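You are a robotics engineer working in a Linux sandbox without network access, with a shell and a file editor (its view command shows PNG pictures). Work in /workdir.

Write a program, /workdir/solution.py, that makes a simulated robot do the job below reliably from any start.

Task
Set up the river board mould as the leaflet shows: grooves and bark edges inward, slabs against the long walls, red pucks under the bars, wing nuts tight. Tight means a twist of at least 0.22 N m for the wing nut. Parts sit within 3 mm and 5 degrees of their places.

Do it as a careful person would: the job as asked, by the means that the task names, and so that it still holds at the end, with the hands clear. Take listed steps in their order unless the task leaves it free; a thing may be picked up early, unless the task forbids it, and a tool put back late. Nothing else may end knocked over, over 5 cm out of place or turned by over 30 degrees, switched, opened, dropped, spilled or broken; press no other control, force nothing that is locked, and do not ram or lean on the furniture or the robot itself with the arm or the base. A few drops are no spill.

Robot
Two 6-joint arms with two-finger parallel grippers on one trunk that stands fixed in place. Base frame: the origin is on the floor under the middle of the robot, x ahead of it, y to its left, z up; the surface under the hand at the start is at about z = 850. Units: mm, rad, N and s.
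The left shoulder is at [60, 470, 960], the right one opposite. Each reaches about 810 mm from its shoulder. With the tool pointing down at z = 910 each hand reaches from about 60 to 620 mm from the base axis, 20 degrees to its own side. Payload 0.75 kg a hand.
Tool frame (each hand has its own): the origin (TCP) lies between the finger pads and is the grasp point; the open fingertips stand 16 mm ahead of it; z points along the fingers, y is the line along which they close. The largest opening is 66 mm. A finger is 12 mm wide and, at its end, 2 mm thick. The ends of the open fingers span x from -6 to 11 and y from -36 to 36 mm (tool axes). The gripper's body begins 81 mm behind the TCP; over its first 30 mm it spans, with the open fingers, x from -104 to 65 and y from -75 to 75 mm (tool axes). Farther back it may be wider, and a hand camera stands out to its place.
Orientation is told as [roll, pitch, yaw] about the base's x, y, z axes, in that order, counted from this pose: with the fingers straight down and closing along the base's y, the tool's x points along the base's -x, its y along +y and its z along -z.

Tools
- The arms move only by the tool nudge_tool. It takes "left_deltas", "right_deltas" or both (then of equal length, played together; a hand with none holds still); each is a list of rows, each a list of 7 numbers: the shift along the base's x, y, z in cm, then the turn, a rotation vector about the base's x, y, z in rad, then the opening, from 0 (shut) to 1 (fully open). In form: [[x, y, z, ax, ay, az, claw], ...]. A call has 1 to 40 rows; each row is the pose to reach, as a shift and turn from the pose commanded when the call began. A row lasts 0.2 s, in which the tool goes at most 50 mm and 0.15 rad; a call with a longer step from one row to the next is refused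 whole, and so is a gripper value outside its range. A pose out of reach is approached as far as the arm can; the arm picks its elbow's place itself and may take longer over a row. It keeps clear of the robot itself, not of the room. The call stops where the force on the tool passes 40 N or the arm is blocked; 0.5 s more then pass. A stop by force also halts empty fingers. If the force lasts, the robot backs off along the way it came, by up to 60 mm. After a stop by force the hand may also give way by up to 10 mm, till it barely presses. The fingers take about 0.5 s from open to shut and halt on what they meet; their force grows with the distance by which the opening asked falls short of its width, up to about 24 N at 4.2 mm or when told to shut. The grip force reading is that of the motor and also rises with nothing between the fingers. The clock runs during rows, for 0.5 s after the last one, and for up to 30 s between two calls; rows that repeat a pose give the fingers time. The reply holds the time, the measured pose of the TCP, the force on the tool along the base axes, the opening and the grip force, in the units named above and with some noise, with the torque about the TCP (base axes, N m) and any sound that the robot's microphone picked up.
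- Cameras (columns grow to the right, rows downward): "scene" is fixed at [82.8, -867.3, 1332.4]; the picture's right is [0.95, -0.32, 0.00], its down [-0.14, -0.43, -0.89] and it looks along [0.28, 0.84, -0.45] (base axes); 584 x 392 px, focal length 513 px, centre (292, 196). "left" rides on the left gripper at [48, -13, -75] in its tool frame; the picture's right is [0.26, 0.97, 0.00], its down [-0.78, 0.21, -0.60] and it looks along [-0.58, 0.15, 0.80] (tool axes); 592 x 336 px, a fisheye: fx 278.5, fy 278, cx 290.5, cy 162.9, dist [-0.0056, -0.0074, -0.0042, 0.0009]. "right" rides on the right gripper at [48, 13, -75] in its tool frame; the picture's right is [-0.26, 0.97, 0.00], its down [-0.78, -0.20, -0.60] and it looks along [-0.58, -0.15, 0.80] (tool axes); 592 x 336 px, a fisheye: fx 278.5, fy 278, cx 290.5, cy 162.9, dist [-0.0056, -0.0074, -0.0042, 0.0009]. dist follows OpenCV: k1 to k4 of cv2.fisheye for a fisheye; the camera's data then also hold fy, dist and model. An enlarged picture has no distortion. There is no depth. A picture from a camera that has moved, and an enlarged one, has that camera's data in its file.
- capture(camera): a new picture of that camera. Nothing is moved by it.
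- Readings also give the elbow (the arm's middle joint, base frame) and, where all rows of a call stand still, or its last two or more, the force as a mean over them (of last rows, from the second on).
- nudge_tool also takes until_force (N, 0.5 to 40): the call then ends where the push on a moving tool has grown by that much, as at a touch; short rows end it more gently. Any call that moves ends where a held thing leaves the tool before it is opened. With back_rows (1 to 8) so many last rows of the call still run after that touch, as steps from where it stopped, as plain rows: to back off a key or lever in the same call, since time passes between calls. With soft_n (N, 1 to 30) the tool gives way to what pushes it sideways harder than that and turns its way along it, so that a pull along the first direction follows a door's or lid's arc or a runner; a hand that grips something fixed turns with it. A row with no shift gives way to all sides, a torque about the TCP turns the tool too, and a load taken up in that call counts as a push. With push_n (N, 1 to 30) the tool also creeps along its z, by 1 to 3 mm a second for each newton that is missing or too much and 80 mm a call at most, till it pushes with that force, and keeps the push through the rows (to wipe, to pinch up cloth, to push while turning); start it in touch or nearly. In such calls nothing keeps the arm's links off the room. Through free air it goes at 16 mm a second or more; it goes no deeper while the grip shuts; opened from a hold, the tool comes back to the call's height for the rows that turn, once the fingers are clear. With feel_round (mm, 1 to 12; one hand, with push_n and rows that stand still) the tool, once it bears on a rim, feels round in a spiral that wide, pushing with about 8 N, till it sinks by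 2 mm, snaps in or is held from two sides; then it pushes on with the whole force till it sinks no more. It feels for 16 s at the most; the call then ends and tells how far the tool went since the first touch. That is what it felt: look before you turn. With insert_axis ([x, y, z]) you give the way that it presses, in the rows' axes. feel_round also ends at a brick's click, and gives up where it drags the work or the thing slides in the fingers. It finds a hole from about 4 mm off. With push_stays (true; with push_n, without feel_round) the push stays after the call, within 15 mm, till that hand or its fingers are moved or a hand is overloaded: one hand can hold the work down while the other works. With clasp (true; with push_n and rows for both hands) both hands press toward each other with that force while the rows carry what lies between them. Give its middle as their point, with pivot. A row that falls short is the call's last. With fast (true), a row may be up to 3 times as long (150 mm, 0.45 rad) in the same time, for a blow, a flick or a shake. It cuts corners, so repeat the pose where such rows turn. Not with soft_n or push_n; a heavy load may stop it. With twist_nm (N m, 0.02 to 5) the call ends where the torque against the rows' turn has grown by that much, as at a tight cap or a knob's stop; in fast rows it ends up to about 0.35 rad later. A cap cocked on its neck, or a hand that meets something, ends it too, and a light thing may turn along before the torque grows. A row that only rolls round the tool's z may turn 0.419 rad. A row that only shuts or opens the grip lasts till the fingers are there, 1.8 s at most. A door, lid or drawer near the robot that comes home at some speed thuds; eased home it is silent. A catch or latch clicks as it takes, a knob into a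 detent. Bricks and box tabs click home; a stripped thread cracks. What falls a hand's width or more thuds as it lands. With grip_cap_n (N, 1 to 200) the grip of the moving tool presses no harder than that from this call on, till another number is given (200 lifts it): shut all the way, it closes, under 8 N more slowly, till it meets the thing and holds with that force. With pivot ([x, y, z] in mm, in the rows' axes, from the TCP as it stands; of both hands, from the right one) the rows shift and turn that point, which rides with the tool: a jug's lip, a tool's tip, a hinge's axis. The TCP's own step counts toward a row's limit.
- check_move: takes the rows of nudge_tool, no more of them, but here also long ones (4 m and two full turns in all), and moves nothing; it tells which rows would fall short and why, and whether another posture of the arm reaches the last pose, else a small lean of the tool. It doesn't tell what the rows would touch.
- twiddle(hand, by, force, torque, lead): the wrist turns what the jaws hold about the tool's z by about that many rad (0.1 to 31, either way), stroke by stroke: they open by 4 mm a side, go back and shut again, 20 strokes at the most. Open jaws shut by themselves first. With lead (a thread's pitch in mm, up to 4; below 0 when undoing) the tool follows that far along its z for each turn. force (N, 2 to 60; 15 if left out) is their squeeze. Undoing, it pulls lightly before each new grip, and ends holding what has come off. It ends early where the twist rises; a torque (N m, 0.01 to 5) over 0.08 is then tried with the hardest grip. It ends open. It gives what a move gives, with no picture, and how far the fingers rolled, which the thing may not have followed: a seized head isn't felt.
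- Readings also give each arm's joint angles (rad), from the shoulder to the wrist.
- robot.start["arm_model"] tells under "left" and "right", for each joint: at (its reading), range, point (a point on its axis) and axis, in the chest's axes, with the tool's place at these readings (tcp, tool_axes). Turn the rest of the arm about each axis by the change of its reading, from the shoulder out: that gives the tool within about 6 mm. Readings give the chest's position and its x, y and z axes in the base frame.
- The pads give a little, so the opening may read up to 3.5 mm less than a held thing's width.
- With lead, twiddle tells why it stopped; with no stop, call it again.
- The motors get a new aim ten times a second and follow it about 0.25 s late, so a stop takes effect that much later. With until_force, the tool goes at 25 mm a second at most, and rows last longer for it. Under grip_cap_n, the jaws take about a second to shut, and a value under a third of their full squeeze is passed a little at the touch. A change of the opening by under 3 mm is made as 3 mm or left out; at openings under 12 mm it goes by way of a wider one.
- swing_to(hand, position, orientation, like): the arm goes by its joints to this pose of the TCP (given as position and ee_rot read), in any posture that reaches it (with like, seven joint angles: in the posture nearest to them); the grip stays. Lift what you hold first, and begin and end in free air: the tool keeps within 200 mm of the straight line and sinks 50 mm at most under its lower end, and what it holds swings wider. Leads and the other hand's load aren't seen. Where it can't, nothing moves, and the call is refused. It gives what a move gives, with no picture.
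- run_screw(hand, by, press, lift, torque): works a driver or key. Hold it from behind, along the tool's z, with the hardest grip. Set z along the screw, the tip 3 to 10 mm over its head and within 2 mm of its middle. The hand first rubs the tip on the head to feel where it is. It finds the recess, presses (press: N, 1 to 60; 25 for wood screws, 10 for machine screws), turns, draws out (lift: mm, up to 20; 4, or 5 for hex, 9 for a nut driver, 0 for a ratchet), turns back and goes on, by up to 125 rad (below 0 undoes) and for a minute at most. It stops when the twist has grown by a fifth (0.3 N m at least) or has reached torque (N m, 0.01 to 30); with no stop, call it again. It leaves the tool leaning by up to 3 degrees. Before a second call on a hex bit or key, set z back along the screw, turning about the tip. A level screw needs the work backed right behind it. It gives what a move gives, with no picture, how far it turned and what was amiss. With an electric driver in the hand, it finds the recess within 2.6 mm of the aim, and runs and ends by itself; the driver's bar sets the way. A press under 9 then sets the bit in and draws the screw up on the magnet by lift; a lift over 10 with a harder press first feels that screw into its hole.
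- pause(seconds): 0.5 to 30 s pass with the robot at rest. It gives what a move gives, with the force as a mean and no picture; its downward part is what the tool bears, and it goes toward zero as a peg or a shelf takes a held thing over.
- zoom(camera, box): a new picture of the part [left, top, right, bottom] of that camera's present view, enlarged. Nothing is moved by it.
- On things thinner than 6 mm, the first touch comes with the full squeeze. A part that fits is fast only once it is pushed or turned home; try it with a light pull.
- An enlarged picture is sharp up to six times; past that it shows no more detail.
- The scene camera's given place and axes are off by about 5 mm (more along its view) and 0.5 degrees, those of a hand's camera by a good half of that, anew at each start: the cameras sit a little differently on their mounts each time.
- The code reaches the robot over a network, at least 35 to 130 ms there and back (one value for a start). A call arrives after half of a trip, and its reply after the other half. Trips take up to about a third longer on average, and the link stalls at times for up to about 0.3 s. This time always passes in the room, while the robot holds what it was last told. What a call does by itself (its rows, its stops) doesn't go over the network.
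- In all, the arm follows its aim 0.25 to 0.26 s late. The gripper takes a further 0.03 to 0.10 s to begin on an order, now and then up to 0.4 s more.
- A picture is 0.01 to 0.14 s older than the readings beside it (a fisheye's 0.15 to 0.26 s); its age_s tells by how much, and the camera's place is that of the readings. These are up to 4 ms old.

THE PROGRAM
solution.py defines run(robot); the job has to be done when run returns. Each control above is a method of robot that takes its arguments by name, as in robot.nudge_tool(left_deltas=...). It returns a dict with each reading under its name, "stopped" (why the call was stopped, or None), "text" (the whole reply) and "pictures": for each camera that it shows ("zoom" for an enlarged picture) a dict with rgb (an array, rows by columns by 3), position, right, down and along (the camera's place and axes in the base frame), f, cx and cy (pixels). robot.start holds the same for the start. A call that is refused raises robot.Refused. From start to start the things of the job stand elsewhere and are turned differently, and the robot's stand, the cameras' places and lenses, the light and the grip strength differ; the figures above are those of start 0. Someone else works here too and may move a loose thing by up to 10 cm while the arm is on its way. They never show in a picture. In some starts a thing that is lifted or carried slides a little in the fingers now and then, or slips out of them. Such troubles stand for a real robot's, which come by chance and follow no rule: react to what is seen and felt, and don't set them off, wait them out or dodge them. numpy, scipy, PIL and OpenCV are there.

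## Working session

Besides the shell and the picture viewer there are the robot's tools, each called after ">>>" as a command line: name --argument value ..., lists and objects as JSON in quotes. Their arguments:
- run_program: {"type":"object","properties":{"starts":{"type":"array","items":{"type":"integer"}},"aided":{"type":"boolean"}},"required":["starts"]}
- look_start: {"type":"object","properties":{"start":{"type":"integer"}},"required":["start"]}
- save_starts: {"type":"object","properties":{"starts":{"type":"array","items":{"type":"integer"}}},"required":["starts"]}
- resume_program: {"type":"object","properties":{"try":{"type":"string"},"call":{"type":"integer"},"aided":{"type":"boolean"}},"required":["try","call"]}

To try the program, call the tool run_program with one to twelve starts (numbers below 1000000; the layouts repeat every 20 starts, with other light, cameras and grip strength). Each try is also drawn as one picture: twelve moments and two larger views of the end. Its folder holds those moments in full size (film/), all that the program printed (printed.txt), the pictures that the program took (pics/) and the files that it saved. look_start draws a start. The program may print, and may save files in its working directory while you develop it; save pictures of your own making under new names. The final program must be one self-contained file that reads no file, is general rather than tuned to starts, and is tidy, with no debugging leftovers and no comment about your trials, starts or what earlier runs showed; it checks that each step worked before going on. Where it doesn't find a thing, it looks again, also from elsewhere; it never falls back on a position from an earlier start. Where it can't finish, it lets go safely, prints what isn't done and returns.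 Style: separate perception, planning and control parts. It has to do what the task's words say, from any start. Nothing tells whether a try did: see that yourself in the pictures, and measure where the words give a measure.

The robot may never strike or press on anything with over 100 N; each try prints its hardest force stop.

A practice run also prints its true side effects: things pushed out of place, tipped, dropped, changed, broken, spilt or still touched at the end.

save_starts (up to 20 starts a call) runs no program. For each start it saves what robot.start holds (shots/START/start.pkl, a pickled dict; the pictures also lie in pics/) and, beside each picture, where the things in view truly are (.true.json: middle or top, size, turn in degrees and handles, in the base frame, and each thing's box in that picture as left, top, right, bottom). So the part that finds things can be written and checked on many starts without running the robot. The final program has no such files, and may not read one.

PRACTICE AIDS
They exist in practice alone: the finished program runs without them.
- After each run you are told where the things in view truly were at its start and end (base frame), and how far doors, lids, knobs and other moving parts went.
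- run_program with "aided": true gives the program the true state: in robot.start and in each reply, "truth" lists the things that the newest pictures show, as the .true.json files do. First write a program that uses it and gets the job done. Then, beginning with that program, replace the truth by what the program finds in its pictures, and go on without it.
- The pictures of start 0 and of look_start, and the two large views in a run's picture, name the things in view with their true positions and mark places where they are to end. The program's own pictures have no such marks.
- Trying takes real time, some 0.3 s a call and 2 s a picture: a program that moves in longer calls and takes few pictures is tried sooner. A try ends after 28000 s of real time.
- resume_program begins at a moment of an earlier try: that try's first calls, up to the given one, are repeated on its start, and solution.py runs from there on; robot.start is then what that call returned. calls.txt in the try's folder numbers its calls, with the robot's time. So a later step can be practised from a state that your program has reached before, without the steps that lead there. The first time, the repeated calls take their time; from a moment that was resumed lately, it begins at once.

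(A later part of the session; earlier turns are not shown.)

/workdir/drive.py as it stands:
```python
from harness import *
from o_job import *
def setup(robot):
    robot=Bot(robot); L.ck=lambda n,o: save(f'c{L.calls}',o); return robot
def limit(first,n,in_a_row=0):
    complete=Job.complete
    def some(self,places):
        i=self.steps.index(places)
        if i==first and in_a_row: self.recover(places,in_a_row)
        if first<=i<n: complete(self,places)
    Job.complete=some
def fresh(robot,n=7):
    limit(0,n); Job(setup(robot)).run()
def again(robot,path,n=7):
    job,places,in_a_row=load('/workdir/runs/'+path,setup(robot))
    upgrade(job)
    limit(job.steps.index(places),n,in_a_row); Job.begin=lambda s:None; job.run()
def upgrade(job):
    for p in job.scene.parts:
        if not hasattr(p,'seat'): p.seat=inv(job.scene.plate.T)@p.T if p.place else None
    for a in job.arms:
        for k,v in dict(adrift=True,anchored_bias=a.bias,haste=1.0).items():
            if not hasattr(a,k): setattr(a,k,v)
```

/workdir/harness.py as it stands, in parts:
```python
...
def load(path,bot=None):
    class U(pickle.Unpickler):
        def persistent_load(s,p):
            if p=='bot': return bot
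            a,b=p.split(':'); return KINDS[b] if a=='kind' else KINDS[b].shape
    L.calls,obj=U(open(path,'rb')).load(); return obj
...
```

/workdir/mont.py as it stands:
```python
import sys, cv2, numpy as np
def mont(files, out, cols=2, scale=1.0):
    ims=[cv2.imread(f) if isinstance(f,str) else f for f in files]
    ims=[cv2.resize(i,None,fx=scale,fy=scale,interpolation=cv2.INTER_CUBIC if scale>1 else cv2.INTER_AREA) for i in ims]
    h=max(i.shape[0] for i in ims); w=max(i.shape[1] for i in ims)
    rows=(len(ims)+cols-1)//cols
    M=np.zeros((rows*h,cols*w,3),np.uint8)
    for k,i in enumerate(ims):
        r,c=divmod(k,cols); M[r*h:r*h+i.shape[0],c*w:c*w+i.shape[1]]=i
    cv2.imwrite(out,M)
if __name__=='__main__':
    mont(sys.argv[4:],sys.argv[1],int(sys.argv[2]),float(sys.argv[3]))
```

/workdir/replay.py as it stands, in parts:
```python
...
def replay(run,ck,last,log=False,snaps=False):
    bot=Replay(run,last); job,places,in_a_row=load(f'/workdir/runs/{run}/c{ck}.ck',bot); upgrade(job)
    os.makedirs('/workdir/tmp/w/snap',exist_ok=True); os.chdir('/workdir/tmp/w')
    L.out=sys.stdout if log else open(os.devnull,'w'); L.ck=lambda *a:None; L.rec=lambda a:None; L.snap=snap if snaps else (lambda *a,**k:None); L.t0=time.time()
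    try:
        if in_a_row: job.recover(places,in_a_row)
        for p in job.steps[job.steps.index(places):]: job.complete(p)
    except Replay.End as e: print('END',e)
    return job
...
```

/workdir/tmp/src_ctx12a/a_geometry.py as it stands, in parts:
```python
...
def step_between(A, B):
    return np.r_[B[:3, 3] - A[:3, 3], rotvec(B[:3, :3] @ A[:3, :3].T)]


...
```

View /workdir/tmp/a.png

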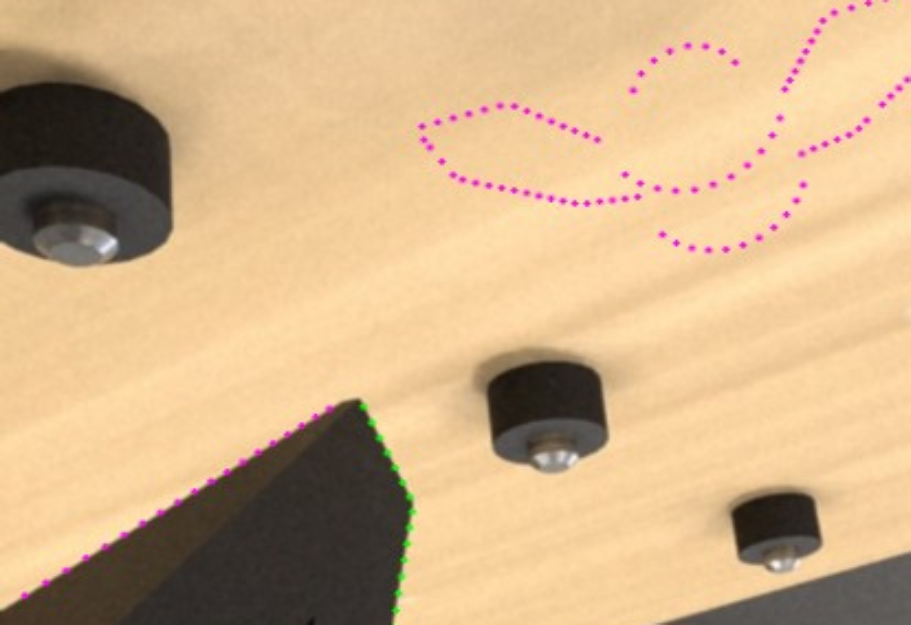

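```bash
cd /workdir; W=140 ./lr 040_start61 925 990 "learn\|CK\|home [1-9]\|seek\| fit \|slips" | head -50; ./lg runs/040_start61 | grep "===\|!!!" | tail -12 | cut -c1-120; echo; ./lg runs/040_start68 | grep "===\|!!!\|found\|blocked" | tail -22 | cut -c1-120
```

```text
[925 1872s] saw nut 0.77 [0.02 0. -0.03 0. -0. 2.42]
[925 1872s] home 0 [0.34 0.9 -3.44] 4.1
[928 1881s] stroke False False 3.19 3.06
[929 1881s] saw nut 0.83 [-0.01 0.01 -0.13 -0. -0. 0.38]
[931 1888s] stroke False False 3.14 2.31
[932 1888s] saw nut 0.83 [0.02 0.01 -0.13 -0. -0. 0.07]
[934 1895s] stroke False False 3.14 1.56
[935 1895s] saw nut 0.79 [-0. -0.03 0.08 0. -0. -0.59]
[937 1902s] stroke False False 3.14 1.01
[938 1902s] saw nut 0.79 [0.02 -0. -0.16 -0. -0. -0.55]
[940 1911s] stroke False False 3.13 0.22
[941 1911s] saw nut 0.77 [-0. 0. 0.1 -0. -0.01 0.47]
[941 1911s] home 0 [0.37 0.34 -3.2] 1.9
[944 1922s] stroke False False 3.16 0.0
[945 1922s] saw nut 0.75 [0.02 0.01 -0.24 -0. -0. 0.91]
[947 1931s] stroke False False 3.15 -0.24
[948 1931s] saw nut 0.62 [0.01 -0. -0.04 -0. -0. 0.42]
[949 1936s] STOPPED nudge_tool stopped in row 16 (left hand): the torque grew by the amount asked; the commanded pose is now the measured on
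[950 1937s] pull 0.42 0.03
[951 1938s] pull 0.491 0.13
[952 1939s] pull 0.542 0.52
[953 1940s] pull 0.622 0.6
[954 1942s] stroke True True 1.89 -0.28
[956 1944s] saw nut 0.55 [0.02 -0.27 0.21 -0.01 -0. 1.51]
[956 1944s] === move nut right stop 19.4 [-0. -0. 16.] lean 29
[960 1958s] saw nut 0.76 [0.02 0.08 0.3 -0.12 -0.73 0.48]
[960 1958s] home 0 [-1.16 -0.03 -6.27] 1.4
[962 1962s] home 0 [0.41 0.41 -0.03] 0.3
[963 1963s] shut 39.8 40.7 skew 0.3
[965 1965s] saw nut 0.8 [-0.12 -0.19 0.8 0.2 -1.65 -0.04]
[965 1965s] release cost inf
[968 1968s] saw nut 0.72 [-0.17 -0.11 0.11 -0.1 -0.02 -0.14]
[968 1968s] release cost inf
[971 1971s] saw nut 0.74 [-0.24 -0.1 0.11 -0.11 0.12 -0.11]
[971 1971s] release cost inf
[974 1976s] home 0 [-1.03 0.49 0.18] 0.1
[982 1991s] refind [0.71, 0.7]
[982 1991s] found nut [430.69 -329.04 869.32] -71.3403195233042 [-0.95 -0.32 0.01]
[982 1991s] === move nut right stop 19.9 [0. -0. 16.] lean 30
[984 2002s] saw nut 0.83 [0.12 -0.31 0.87 0.68 -0.37 -0.54]
[984 2002s] home 0 [-1.37 -1.03 -10.52] 0.6
[986 2006s] home 0 [1.42 -0.61 -0.7] 0.3
[988 2008s] shut 39.9 40.7 skew 0.1
[990 2010s] saw nut 0.79 [0.14 0.42 0.38 0.21 -0.51 0.85]
[990 2010s] release cost 4.49797238122486
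[648 1299s] === move washer right stop 7.2 [-0. -0. 1.] lean 10
[667 1335s] === move washer left place 4.4 [-0. -0. 1.] lean 25
[697 1391s] === move nut right place 1.2 [-0. 0. 6.5] lean 15
[776 1568s] === move nut right place 5.7 [-0. -0. 6.5] lean 35
[863 1753s] === move nut right stop 9.4 [0. -0. 6.5] lean 0
[884 1792s] === move nut left place 3.0 [0. -0. 6.5] lean 15
[956 1944s] === move nut right stop 19.4 [-0. -0. 16.] lean 29
[965 1965s] !!! SETBACK the grip does not suit the place 
[968 1968s] !!! SETBACK the grip does not suit the place 
[971 1971s] !!! SETBACK the grip does not suit the place 
[982 1991s] === move nut right stop 19.9 [0. -0. 16.] lean 30
[1002 2032s] === move nut left place 3.2 [0. -0. 6.5] lean 15

[460 841s] === move puck right stop 7.4 [-0. 0. 7.] lean 35
[480 888s] === move puck left place 0.3 [-0. 0. 7.] lean 10
[502 937s] === move puck left place 0.3 [-0. 0. 7.] lean 10
[525 967s] === move bar right place 1.1 [15. -0. 8.] lean 20
[554 1021s] === move bar right stop 8.2 [15. 0. 8.] lean 35
[575 1053s] === move bar left place 0.3 [-0. 0. 8.] lean 10
[601 1104s] === move washer right place 0.6 [-0. 0. 1.] lean 10
[629 1156s] === move washer right place 1.5 [0. 0. 1.] lean 30
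[656 1201s] === move washer right place 3.0 [-0. 0. 1.] lean 40
[690 1251s] === move washer right stop 7.4 [0. 0. 1.] lean 25
[710 1289s] === move washer left place 1.2 [0. 0. 1.] lean 10
[735 1338s] === move nut right place 0.4 [-0. 0. 6.5] lean 5
[814 1503s] === move nut right place 2.9 [0. -0. 6.5] lean 25
[857 1574s] !!! SETBACK lost a nut 
[867 1604s] found nut [504.19 -17.18 943.41] 159.53429800127265 [0. 0. 1.]
[882 1649s] !!! SETBACK lost a nut 
[891 1674s] found nut [506.83 -15.37 943.3] 85.40240015394757 [0. 0. 1.]
[931 1781s] !!! SETBACK lost a nut 
[942 1820s] found nut [498.97 -19.12 939.19] -74.3637757304889 [0. -0. 1.]
[1020 1945s] === move nut right place 7.0 [0. -0. 6.5] lean 40
[1106 2123s] === move nut right stop 17.5 [0. 0. 16.] lean 29
[1127 2166s] === move nut left place 0.6 [0. 0. 6.5] lean 10
```

```bash
cd /workdir; W=150 ./lr 040_start68 836 945 "learn\|CK\|home [1-9]\|seek\|slips\|misses" | cut -c1-150| head -90; python3 mont.py tmp/a.png 4 0.5 $(ls runs/040_start68/snap/* | grep see | awk -F'[/_]' '$5>=843 && $5<=858 || $5>=869 && $5<=882 || $5>=922 && $5<=931' | head -16)
```

```text
[841 1547s] fit right [0.86 329.] [-0.07 -0.02 0.11 0. -0.03 0.01] [nut 0.77]
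[841 1547s] saw nut 0.77 [-0.02 -0.02 0.02 -0.07 -0. 0.01]
[847 1554s] fit right [0.87 391.] [0.09 0. -0.1 0. -0.01 0.01] [LW 0.98, bar 0.98, nut 0.73]
[847 1554s] saw nut 0.73 [-0.78 -0.06 0.03 -0. -0.01 -0.14]
[847 1554s] placed [0. -0.35 0.03 0.01 -0. 0.14]
[849 1558s] fit right [0.71 482.] [0.04 0.1 0.12 0.05 0.04 -0.01] [LW 0.90, bar 0.63, nut 0.73]
[849 1558s] saw nut 0.72 [-0.1 -0.41 0.07 -0.01 -0. 0.3]
[850 1560s] home 0 [-2.03 -2.76 -2.67] 0.9
[854 1570s] stroke False False 3.86 6.33
[855 1570s] fit right [0.6 276.] [-0.12 -0.07 -0.04 -0. 0.01 0.] [plate 0.06, LW 0.04, bar 0.22, walnut 0.19, washer 0.35, nut 0.39]
[855 1570s] fit right [0.65 278.] [-0.01 -0. -0.01 -0. 0.01 -0.] [plate 0.15, LW 0.04, bar 0.22, walnut 0.18, washer 0.37, nut 0.35]
[855 1570s] fit right [0.66 276.] [0.01 -0.01 0.12 -0. 0.03 -0.] [plate 0.18, LW 0.05, bar 0.18, walnut 0.16, washer 0.40, nut 0.39]
[857 1574s] fit right [0.53 438.] [0. -0.01 -0.05 -0.01 0.04 -0.02] [plate 0.96, LW 0.50, bar 0.10, bar 0.39, walnut 0.12, nut 0.23]
[857 1574s] fit right [0.55 440.] [0.01 0.01 0.01 -0.01 0.02 -0.01] [plate 0.96, LW 0.50, bar 0.10, bar 0.37, walnut 0.12, nut 0.29]
[857 1574s] fit right [0.53 437.] [0.12 0.02 -0.16 -0.03 0.12 -0.01] [plate 0.96, LW 0.50, bar 0.10, bar 0.39, walnut 0.13, nut 0.24]
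[863 1593s] fit left [0.81 1373.] [0.07 0.07 0. -0.05 0.05 -0.] [plate 0.46, LW 0.81, bar 0.86, bar 0.91, walnut 0.66, ash 0.72, EW 0.53, nut 0.74, LW
[863 1593s] mould 0.72
[865 1597s] fit left [0.83 1064.] [-0.03 0.09 0.07 -0.04 0. 0.03] [LW 0.85, bar 0.91, bar 0.60, walnut 0.93, ash 0.86, nut 0.75, nut 0.62, EW 0.71]
[867 1604s] fit left [0.84 1056.] [-0.03 -0.01 0.21 -0.05 0.04 -0.05] [LW 0.85, bar 0.85, bar 0.74, walnut 0.75, ash 0.97, EW 0.82, LW 0.80, EW 0.71]
[867 1604s] refind [0.86, 0.86, 0.65, 0.61, 0.56, 0.55, 0.58, 0.56, 0.58, 0.58, 0.6, 0.58, 0.52, 0.6, 0.6, 0.57, 0.61, 0.59, 0.66, 0.87]
[867 1604s] found nut [504.19 -17.18 943.41] 159.53429800127265 [0. 0. 1.]
[867 1604s] fit left [0.83 1111.] [-0.07 0.08 0.08 -0.05 -0. 0.03] [LW 0.85, bar 0.93, bar 0.92, walnut 0.93, ash 0.82, nut 0.75, nut 0.62, EW 0.74, n
[867 1604s] fit left [0.84 1083.] [0.02 -0.03 0.22 -0.04 0.03 -0.04] [LW 0.88, bar 0.88, bar 0.76, walnut 0.70, ash 0.93, EW 0.80, LW 0.83, EW 0.77, n
[871 1627s] fit right [0.72 474.] [-0.48 -0.32 -0.25 -0.07 0.04 0.05] [LW 0.08, bar 0.54, walnut 0.74, washer 0.53, nut 0.33]
[871 1627s] fit right [0.73 561.] [-0.03 0.09 -0.17 -0.09 0.02 0.02] [LW 0.89, bar 0.87, walnut 0.76, washer 0.71, nut 0.49]
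[871 1627s] fit right [0.77 560.] [0.02 0.26 -0.39 -0.24 0.08 0.02] [LW 0.90, bar 0.90, walnut 0.75, washer 0.66, nut 0.55]
[871 1627s] saw nut 0.51 [0.54 0.63 0.12 -0. -0. 0.01]
[872 1630s] home 0 [-3.57 -0.68 -7.11] 1.1
[876 1636s] STOPPED nudge_tool stopped in row 7 (right hand): the held thing left the tool; the commanded pose is now the measured one
[877 1638s] stroke True False 0.89 6.33
[879 1640s] fit right [0.57 440.] [-0.14 0.11 0.03 0.01 0.02 -0.02] [LW 0.72, bar 0.24, bar 0.55, washer 0.38, washer 0.09, nut 0.15]
[879 1640s] fit right [0.61 442.] [-0.02 0.03 0. 0.01 0.01 -0.] [LW 0.58, bar 0.24, bar 0.27, washer 0.40, washer 0.09, nut 0.28]
[879 1640s] fit right [0.63 439.] [-0.09 0.14 0.52 -0.06 -0.01 -0.02] [LW 0.73, bar 0.24, bar 0.63, washer 0.51, washer 0.11, nut 0.19]
[879 1640s] saw nut 0.41 [1.3 -0.94 -0.08 -0.01 0.01 152.12]
[882 1649s] fit right [0.57 399.] [-0.09 -0.06 -0.18 -0.05 0.02 0.01] [LW 0.33, bar 0.07, washer 0.51, washer 0.71, nut 0.20]
[882 1649s] fit right [0.62 409.] [-0. 0.05 -0.07 -0.06 0.02 0.] [LW 0.36, bar 0.13, washer 0.49, washer 0.69, nut 0.40]
[882 1649s] fit right [0.59 403.] [0.02 0.06 -0.07 -0.09 0.05 0.] [LW 0.38, bar 0.09, washer 0.52, washer 0.69, nut 0.21]
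[887 1664s] fit left [0.8 1365.] [0.11 0.05 0.04 -0.04 0.08 -0.] [plate 0.41, LW 0.49, bar 0.87, bar 0.84, walnut 0.71, ash 0.94, EW 0.73, washer 0.84
[887 1664s] mould 0.74
[889 1668s] fit left [0.81 1066.] [0.02 0.02 0. -0.05 0. 0.02] [LW 0.86, bar 0.90, bar 0.47, walnut 0.92, ash 0.84, EW 0.69]
[891 1674s] fit left [0.82 1101.] [-0.02 0.07 0.03 -0.02 0.01 -0.04] [plate 0.62, LW 0.84, bar 0.87, bar 0.65, walnut 0.69, ash 0.82, EW 0.87, LW 0.84
[891 1674s] refind [0.68, 0.81, 0.8, 0.83, 0.69, 0.65, 0.59, 0.61, 0.57, 0.63, 0.59, 0.59, 0.57, 0.59, 0.58, 0.54, 0.56, 0.57, 0.59, 0.62, 0.76]
[891 1674s] found nut [506.83 -15.37 943.3] 85.40240015394757 [0. 0. 1.]
[891 1674s] fit left [0.83 1115.] [-0.05 -0.01 0.08 -0.05 0.01 0.02] [LW 0.87, bar 0.92, bar 0.86, walnut 0.94, ash 0.83, nut 0.71, EW 0.70, nut 0.71]
[891 1674s] fit left [0.83 1127.] [0. 0.07 0.05 -0.02 0.01 -0.04] [LW 0.86, bar 0.89, bar 0.67, walnut 0.67, ash 0.79, EW 0.89, LW 0.85, EW 0.78, nut 
[894 1694s] fit right [0.73 535.] [-0.16 0.06 0.23 0.05 0.04 0.02] [LW 0.91, bar 0.90, bar 0.44, washer 0.62, washer 0.65, nut 0.39]
[894 1694s] fit right [0.76 543.] [-0.01 -0.04 0.15 0.06 -0. 0.] [LW 0.92, bar 0.92, bar 0.46, washer 0.54, washer 0.64, nut 0.61]
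[894 1694s] saw nut 0.61 [0.82 -0.28 0.15 -0. 0. -4.67]
[897 1702s] stroke False False 1.6 6.09
[898 1702s] fit right [0.71 276.] [-0.1 -0.01 -0.02 0.01 0. 0.] [plate 0.07, bar 0.17, walnut 0.24, washer 0.64, nut 0.54]
[898 1702s] fit right [0.71 276.] [-0.01 -0.02 -0.03 0.01 0. 0.] [plate 0.07, LW 0.20, bar 0.17, walnut 0.23, washer 0.64, nut 0.54]
[898 1702s] fit right [0.7 276.] [-0.01 -0.05 -0.16 0.04 0. 0.] [plate 0.06, LW 0.21, bar 0.17, walnut 0.25, washer 0.63, nut 0.55]
[898 1702s] saw nut 0.55 [0.16 0.12 0.2 -0.01 -0. 2.16]
[900 1711s] stroke False False 3.24 5.64
[901 1711s] fit right [0.43 292.] [-0.03 0. 0. 0. 0. 0.] [plate 0.10, LW 0.06, bar 0.30, washer 0.23, nut 0.10]
[901 1711s] fit right [0.49 292.] [0. -0. 0.02 0. -0. -0.] [plate 0.18, bar 0.26, washer 0.21, nut 0.22]
[901 1711s] fit right [0.44 291.] [-0.01 0.01 0.03 0. -0. -0.] [plate 0.20, LW 0.07, bar 0.28, washer 0.22, nut 0.10]
[903 1715s] fit right [0.8 556.] [0.01 0.03 -0.04 -0.02 -0.01 0.01] [plate 0.86, LW 0.95, bar 0.89, walnut 0.87, nut 0.49]
[903 1715s] fit right [0.69 549.] [-0.06 0.03 -0.07 -0.02 -0.05 0.] [plate 0.64, LW 0.80, bar 0.73, walnut 0.86, nut 0.29]
[903 1715s] fit right [0.84 556.] [0.06 0.04 -0.04 -0.04 0. 0.02] [plate 0.88, LW 0.96, bar 0.89, walnut 0.87, nut 0.73]
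[903 1715s] saw nut 0.73 [-2.49 -0.53 0.04 -0. 0. -5.65]
[905 1722s] fit right [0.82 504.] [0.08 -0. 0.24 0.01 0.05 0.] [LW 0.98, bar 0.84, walnut 0.82, nut 0.73]
[905 1722s] saw nut 0.73 [-0. 0.14 0.1 0. -0. 0.17]
[906 1724s] home 0 [-2.34 0.2 2.08] 0.4
[911 1734s] stroke False False 3.52 5.08
[912 1734s] fit right [0.75 267.] [-0.01 0.06 0.07 0.01 0. 0.] [plate 0.20, bar 0.15, walnut 0.21, washer 0.72, nut 0.61]
[912 1734s] fit right [0.75 267.] [-0. -0.01 0. 0.01 0. 0.] [plate 0.20, bar 0.15, walnut 0.21, washer 0.72, nut 0.59]
[912 1734s] fit right [0.76 267.] [0. -0.05 -0.03 0.05 0. 0.] [plate 0.22, bar 0.14, walnut 0.21, washer 0.72, nut 0.60]
[912 1734s] saw nut 0.6 [0.02 -0.24 0.12 -0.01 -0. 3.04]
[914 1743s] stroke False False 3.17 4.56
[915 1743s] fit right [0.82 529.] [-0.01 -0.03 0.17 0.03 0.03 -0.03] [plate 0.83, LW 0.90, bar 0.90, walnut 0.85, nut 0.70]
[915 1743s] saw nut 0.7 [0.01 -0. 0.07 -0. 0. -0.32]
[915 1743s] home 0 [-0.68 0.35 -5.36] 0.9
[918 1751s] stroke False False 3.16 4.0
[919 1751s] fit right [0.64 324.] [-0.06 -0.04 -0.02 0.01 -0. 0.] [plate 0.33, bar 0.15, walnut 0.12, nut 0.54]
[919 1751s] fit right [0.65 326.] [-0.01 0. 0.05 -0. -0. 0.] [plate 0.38, bar 0.19, walnut 0.14, nut 0.52]
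[919 1751s] fit right [0.65 326.] [-0.01 -0. 0.16 0. 0.01 -0.01] [plate 0.40, bar 0.17, walnut 0.20, nut 0.51]
[919 1751s] saw nut 0.54 [0.08 0.05 0.02 -0.01 0. -1.81]
[921 1760s] stroke False False 3.1 3.41
[922 1760s] fit right [0.55 440.] [0.04 -0.02 -0.12 -0. -0. -0.01] [plate 0.28, bar 0.33, nut 0.62]
[922 1760s] saw nut 0.62 [-0.05 0.02 0.18 -0. -0. -0.92]
[924 1767s] stroke False False 3.11 2.96
[925 1767s] fit right [0.52 300.] [-0. 0. -0.01 -0. -0. -0.] [plate 0.08, LW 0.05, bar 0.14, ash 0.37, nut 0.20]
[925 1767s] fit right [0.67 301.] [-0. 0. -0. -0. -0. -0.] [plate 0.14, bar 0.21, nut 0.50]
[925 1767s] fit right [0.57 335.] [-0.09 0.1 0.13 -0.04 -0.05 -0.04] [plate 0.22, LW 0.07, bar 0.17, nut 0.22]
[925 1767s] saw nut 0.52 [0.7 -0.63 -0.13 -0. 0. 21.6]
[925 1767s] home 0 [0.36 -0.31 -7.22] 23.5
[928 1777s] stroke False False 3.55 2.12
[929 1777s] fit right [0.44 235.] [0. -0. 0. 0. 0. 0.] [plate 0.09, LW 0.12, bar 0.06, nut 0.10]
[929 1777s] fit right [0.49 224.] [-0. -0. 0. 0. -0. 0.] [plate 0.12, LW 0.12, bar 0.06, nut 0.15]
```

View /workdir/tmp/a.png

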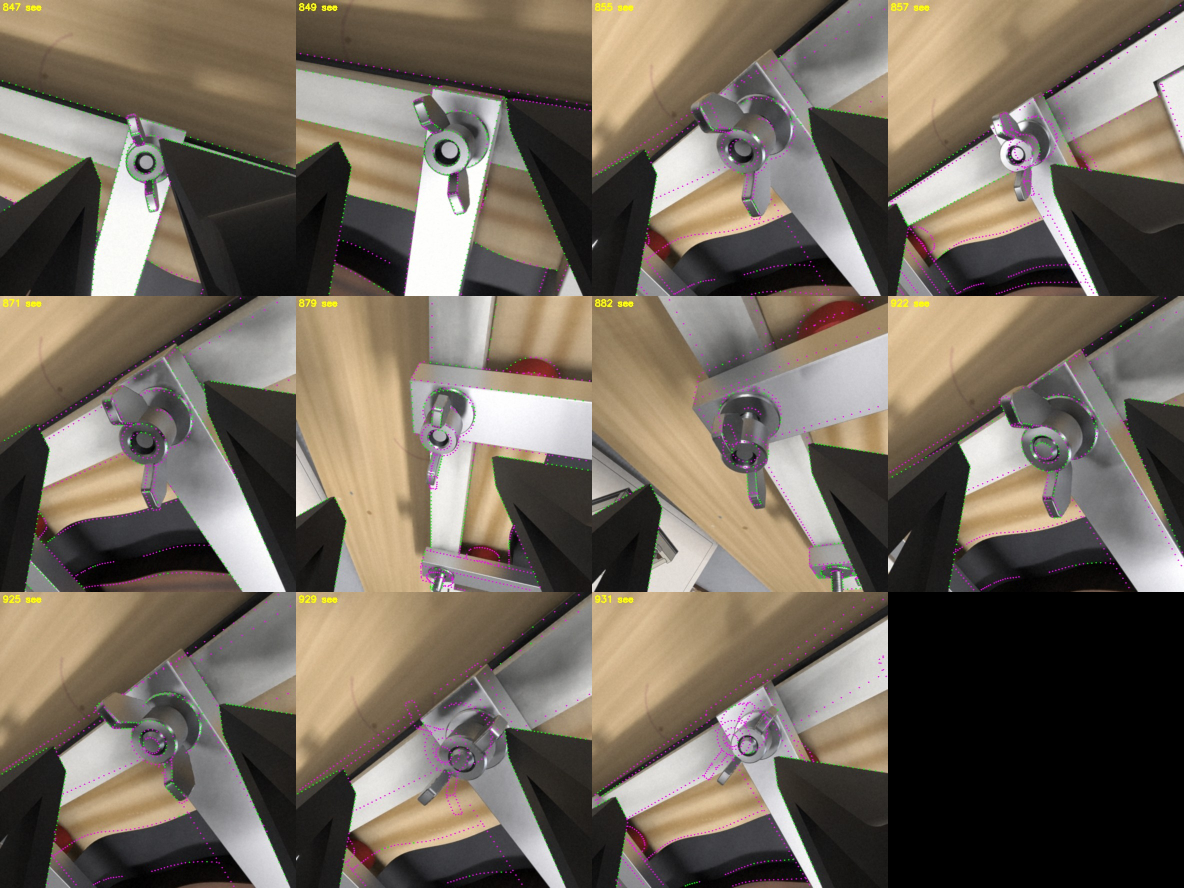

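```bash
cd /workdir; cat > tmp/platemove.py <<'E'
import sys; sys.path.insert(0,'/workdir')
from replay import *
np.set_printoptions(precision=0,suppress=True,linewidth=200)
for run in sorted(glob.glob('/workdir/runs/'+sys.argv[1]+'*')):
    cks=sorted(glob.glob(run+'/c*.ck'),key=lambda f:int(f.split('/c')[-1][:-3]))
    if not cks: continue
    out={}; first=None
    for ck in cks:
        job,places,_=load(ck,None); T=job.scene.plate.T
        first=T if first is None else first
        out.setdefault(job.steps.index(places),step_between(first,T)[[0,1,5]]*[1,1,57])
    print(run[-7:],*out.values(),'end',step_between(first,T)[[0,1,5]]*[1,1,57])
E
python3 tmp/platemove.py 040; python3 tmp/platemove.py 038; head -c 600 runs/040_start68/printed.txt; tail -3 runs/040_start68/calls.txt | cut -c1-200
```

```text
start49 [0. 0. 0.] [0. 0. 0.] [1. 0. 0.] [ 1.  0. -0.] [ 0.  1. -0.] [-0.  1. -0.] [ 0.  1. -0.] end [ 1.  0. -0.]
start53 [0. 0. 0.] [-0.  0. -0.] [-0.  0. -0.] [-0.  1. -0.] [-0.  1.  0.] [-1.  1.  0.] [0. 0. 0.] end [0. 1. 0.]
start54 [0. 0. 0.] [-0.  0. -0.] [0. 1. 0.] [0. 1. 0.] [-0.  1.  0.] [-0.  1.  0.] [-0.  1.  0.] end [ 3. -2.  2.]
start55 [0. 0. 0.] [0. 0. 0.] [-0.  0. -0.] [1. 0. 0.] [-1.  0.  0.] [-1.  1.  0.] end [0. 1. 0.]
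start56 [0. 0. 0.] [-0.  0.  0.] [-0. -1. -0.] [ 1. -0. -0.] [-0.  0. -0.] [-0.  1.  0.] [-0.  1. -0.] end [ 0. -0.  0.]
start58 [0. 0. 0.] [ 0.  0. -0.] [ 0. -1. -0.] [ 1.  0. -0.] [-1.  1.  0.] [ 0.  1. -0.] [-0.  1. -0.] end [1. 0. 0.]
start61 [0. 0. 0.] [ 0. -1. -0.] [-1. -0. -0.] [ 0.  1. -0.] [-0.  0. -0.] [-0.  0.  0.] [ 0.  0. -0.] end [ 3. -2.  1.]
start62 [0. 0. 0.] [-0. -0. -0.] end [ 0. -0. -0.]
start68 [0. 0. 0.] [1. 0. 0.] [-1.  0. -0.] [1. 1. 0.] [-1.  2.  0.] [-1.  0.  0.] [0. 1. 0.] end [ 3. -3.  2.]
start70 [0. 0. 0.] [-0.  1. -0.] [-0.  1. -0.] [ 0.  1. -0.] [-1.  0. -0.] [-0.  0. -0.] [-0.  0. -0.] end [ 1.  0. -0.]
start71 [0. 0. 0.] [-0.  0.  0.] [0. 1. 0.] [1. 1. 0.] [ 1. -0.  0.] [-0.  1.  0.] [-0.  0.  0.] end [-0.  1.  0.]
start79 [0. 0. 0.] [-0. -0. -0.] [ 0.  0. -0.] [ 1. -0.  0.] [-0.  0.  0.] [-0. -0.  0.] [0. 0. 0.] end [0. 1. 1.]
start41 [0. 0. 0.] [-0. -0.  0.] [-2.  1.  0.] [-0.  1.  0.] [-0.  1.  0.] [-1.  1.  0.] [-0.  1.  0.] end [-1.  1.  0.]
start42 [0. 0. 0.] [-0. -0.  0.] [0. 0. 0.] [1. 1. 0.] [0. 1. 0.] [-0.  1. -0.] [ 0.  0. -0.] end [ 2. -0. -0.]
start43 [0. 0. 0.] [ 0. -0.  0.] [-0. -0.  0.] [1. 0. 0.] [-1.  1.  0.] [-0.  1.  0.] [-0.  1.  0.] end [ 1. -0.  1.]
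start44 [0. 0. 0.] [-0. -1.  0.] [-1. -1.  0.] [-0.  1.  0.] [-1. -0.  0.] [-1. -0.  0.] [-0. -0.  0.] end [-0.  0.  0.]
start45 [0. 0. 0.] [-0.  0. -0.] [-3.  1. -0.] [-0.  1. -0.] [-1.  1. -0.] [-1.  1. -0.] [-0.  1. -0.] end [ 1.  2. -0.]
start47 [0. 0. 0.] [-0. -0. -0.] [ 0. -1.  0.] [-0. -1. -0.] [-1. -1. -0.] [-1. -2. -0.] [-1. -1. -0.] end [ 0. -1. -0.]
start48 [0. 0. 0.] [-0.  1.  0.] [-2.  1.  0.] [-2.  1.  0.] [-2.  2.  0.] [-2.  1.  0.] end [-3.  1.  0.]
start50 [0. 0. 0.] [ 0.  0. -0.] [-0.  0. -0.] [ 1.  0. -0.] [-1.  0. -0.] [-1.  0. -0.] [-0.  0. -0.] end [ 1. -0.  0.]
start51 [0. 0. 0.] end [-0.  0. -0.]
start59 [0. 0. 0.] [ 1.  1. -0.] [-0.  1. -0.] [ 1. -1. -0.] [-0.  1. -0.] [-0.  1. -0.] [ 0.  0. -0.] end [1. 1. 0.]
The mould is set up.
1223 2381.3 s nudge_tool
1224 2381.4 s zoom
1225 2388.7 s nudge_tool
```

```bash
cd /workdir; ls runs/040_start68/film; python3 -c "
import cv2
im=cv2.imread('runs/040_start68/film.png'); print(im.shape)"
```

```text
00_0s.png
01_57s.png
02_144s.png
03_230s.png
04_368s.png
05_572s.png
06_792s.png
07_1030s.png
08_1277s.png
09_1577s.png
10_1956s.png
11_2389s.png
(1000, 1280, 3)
```

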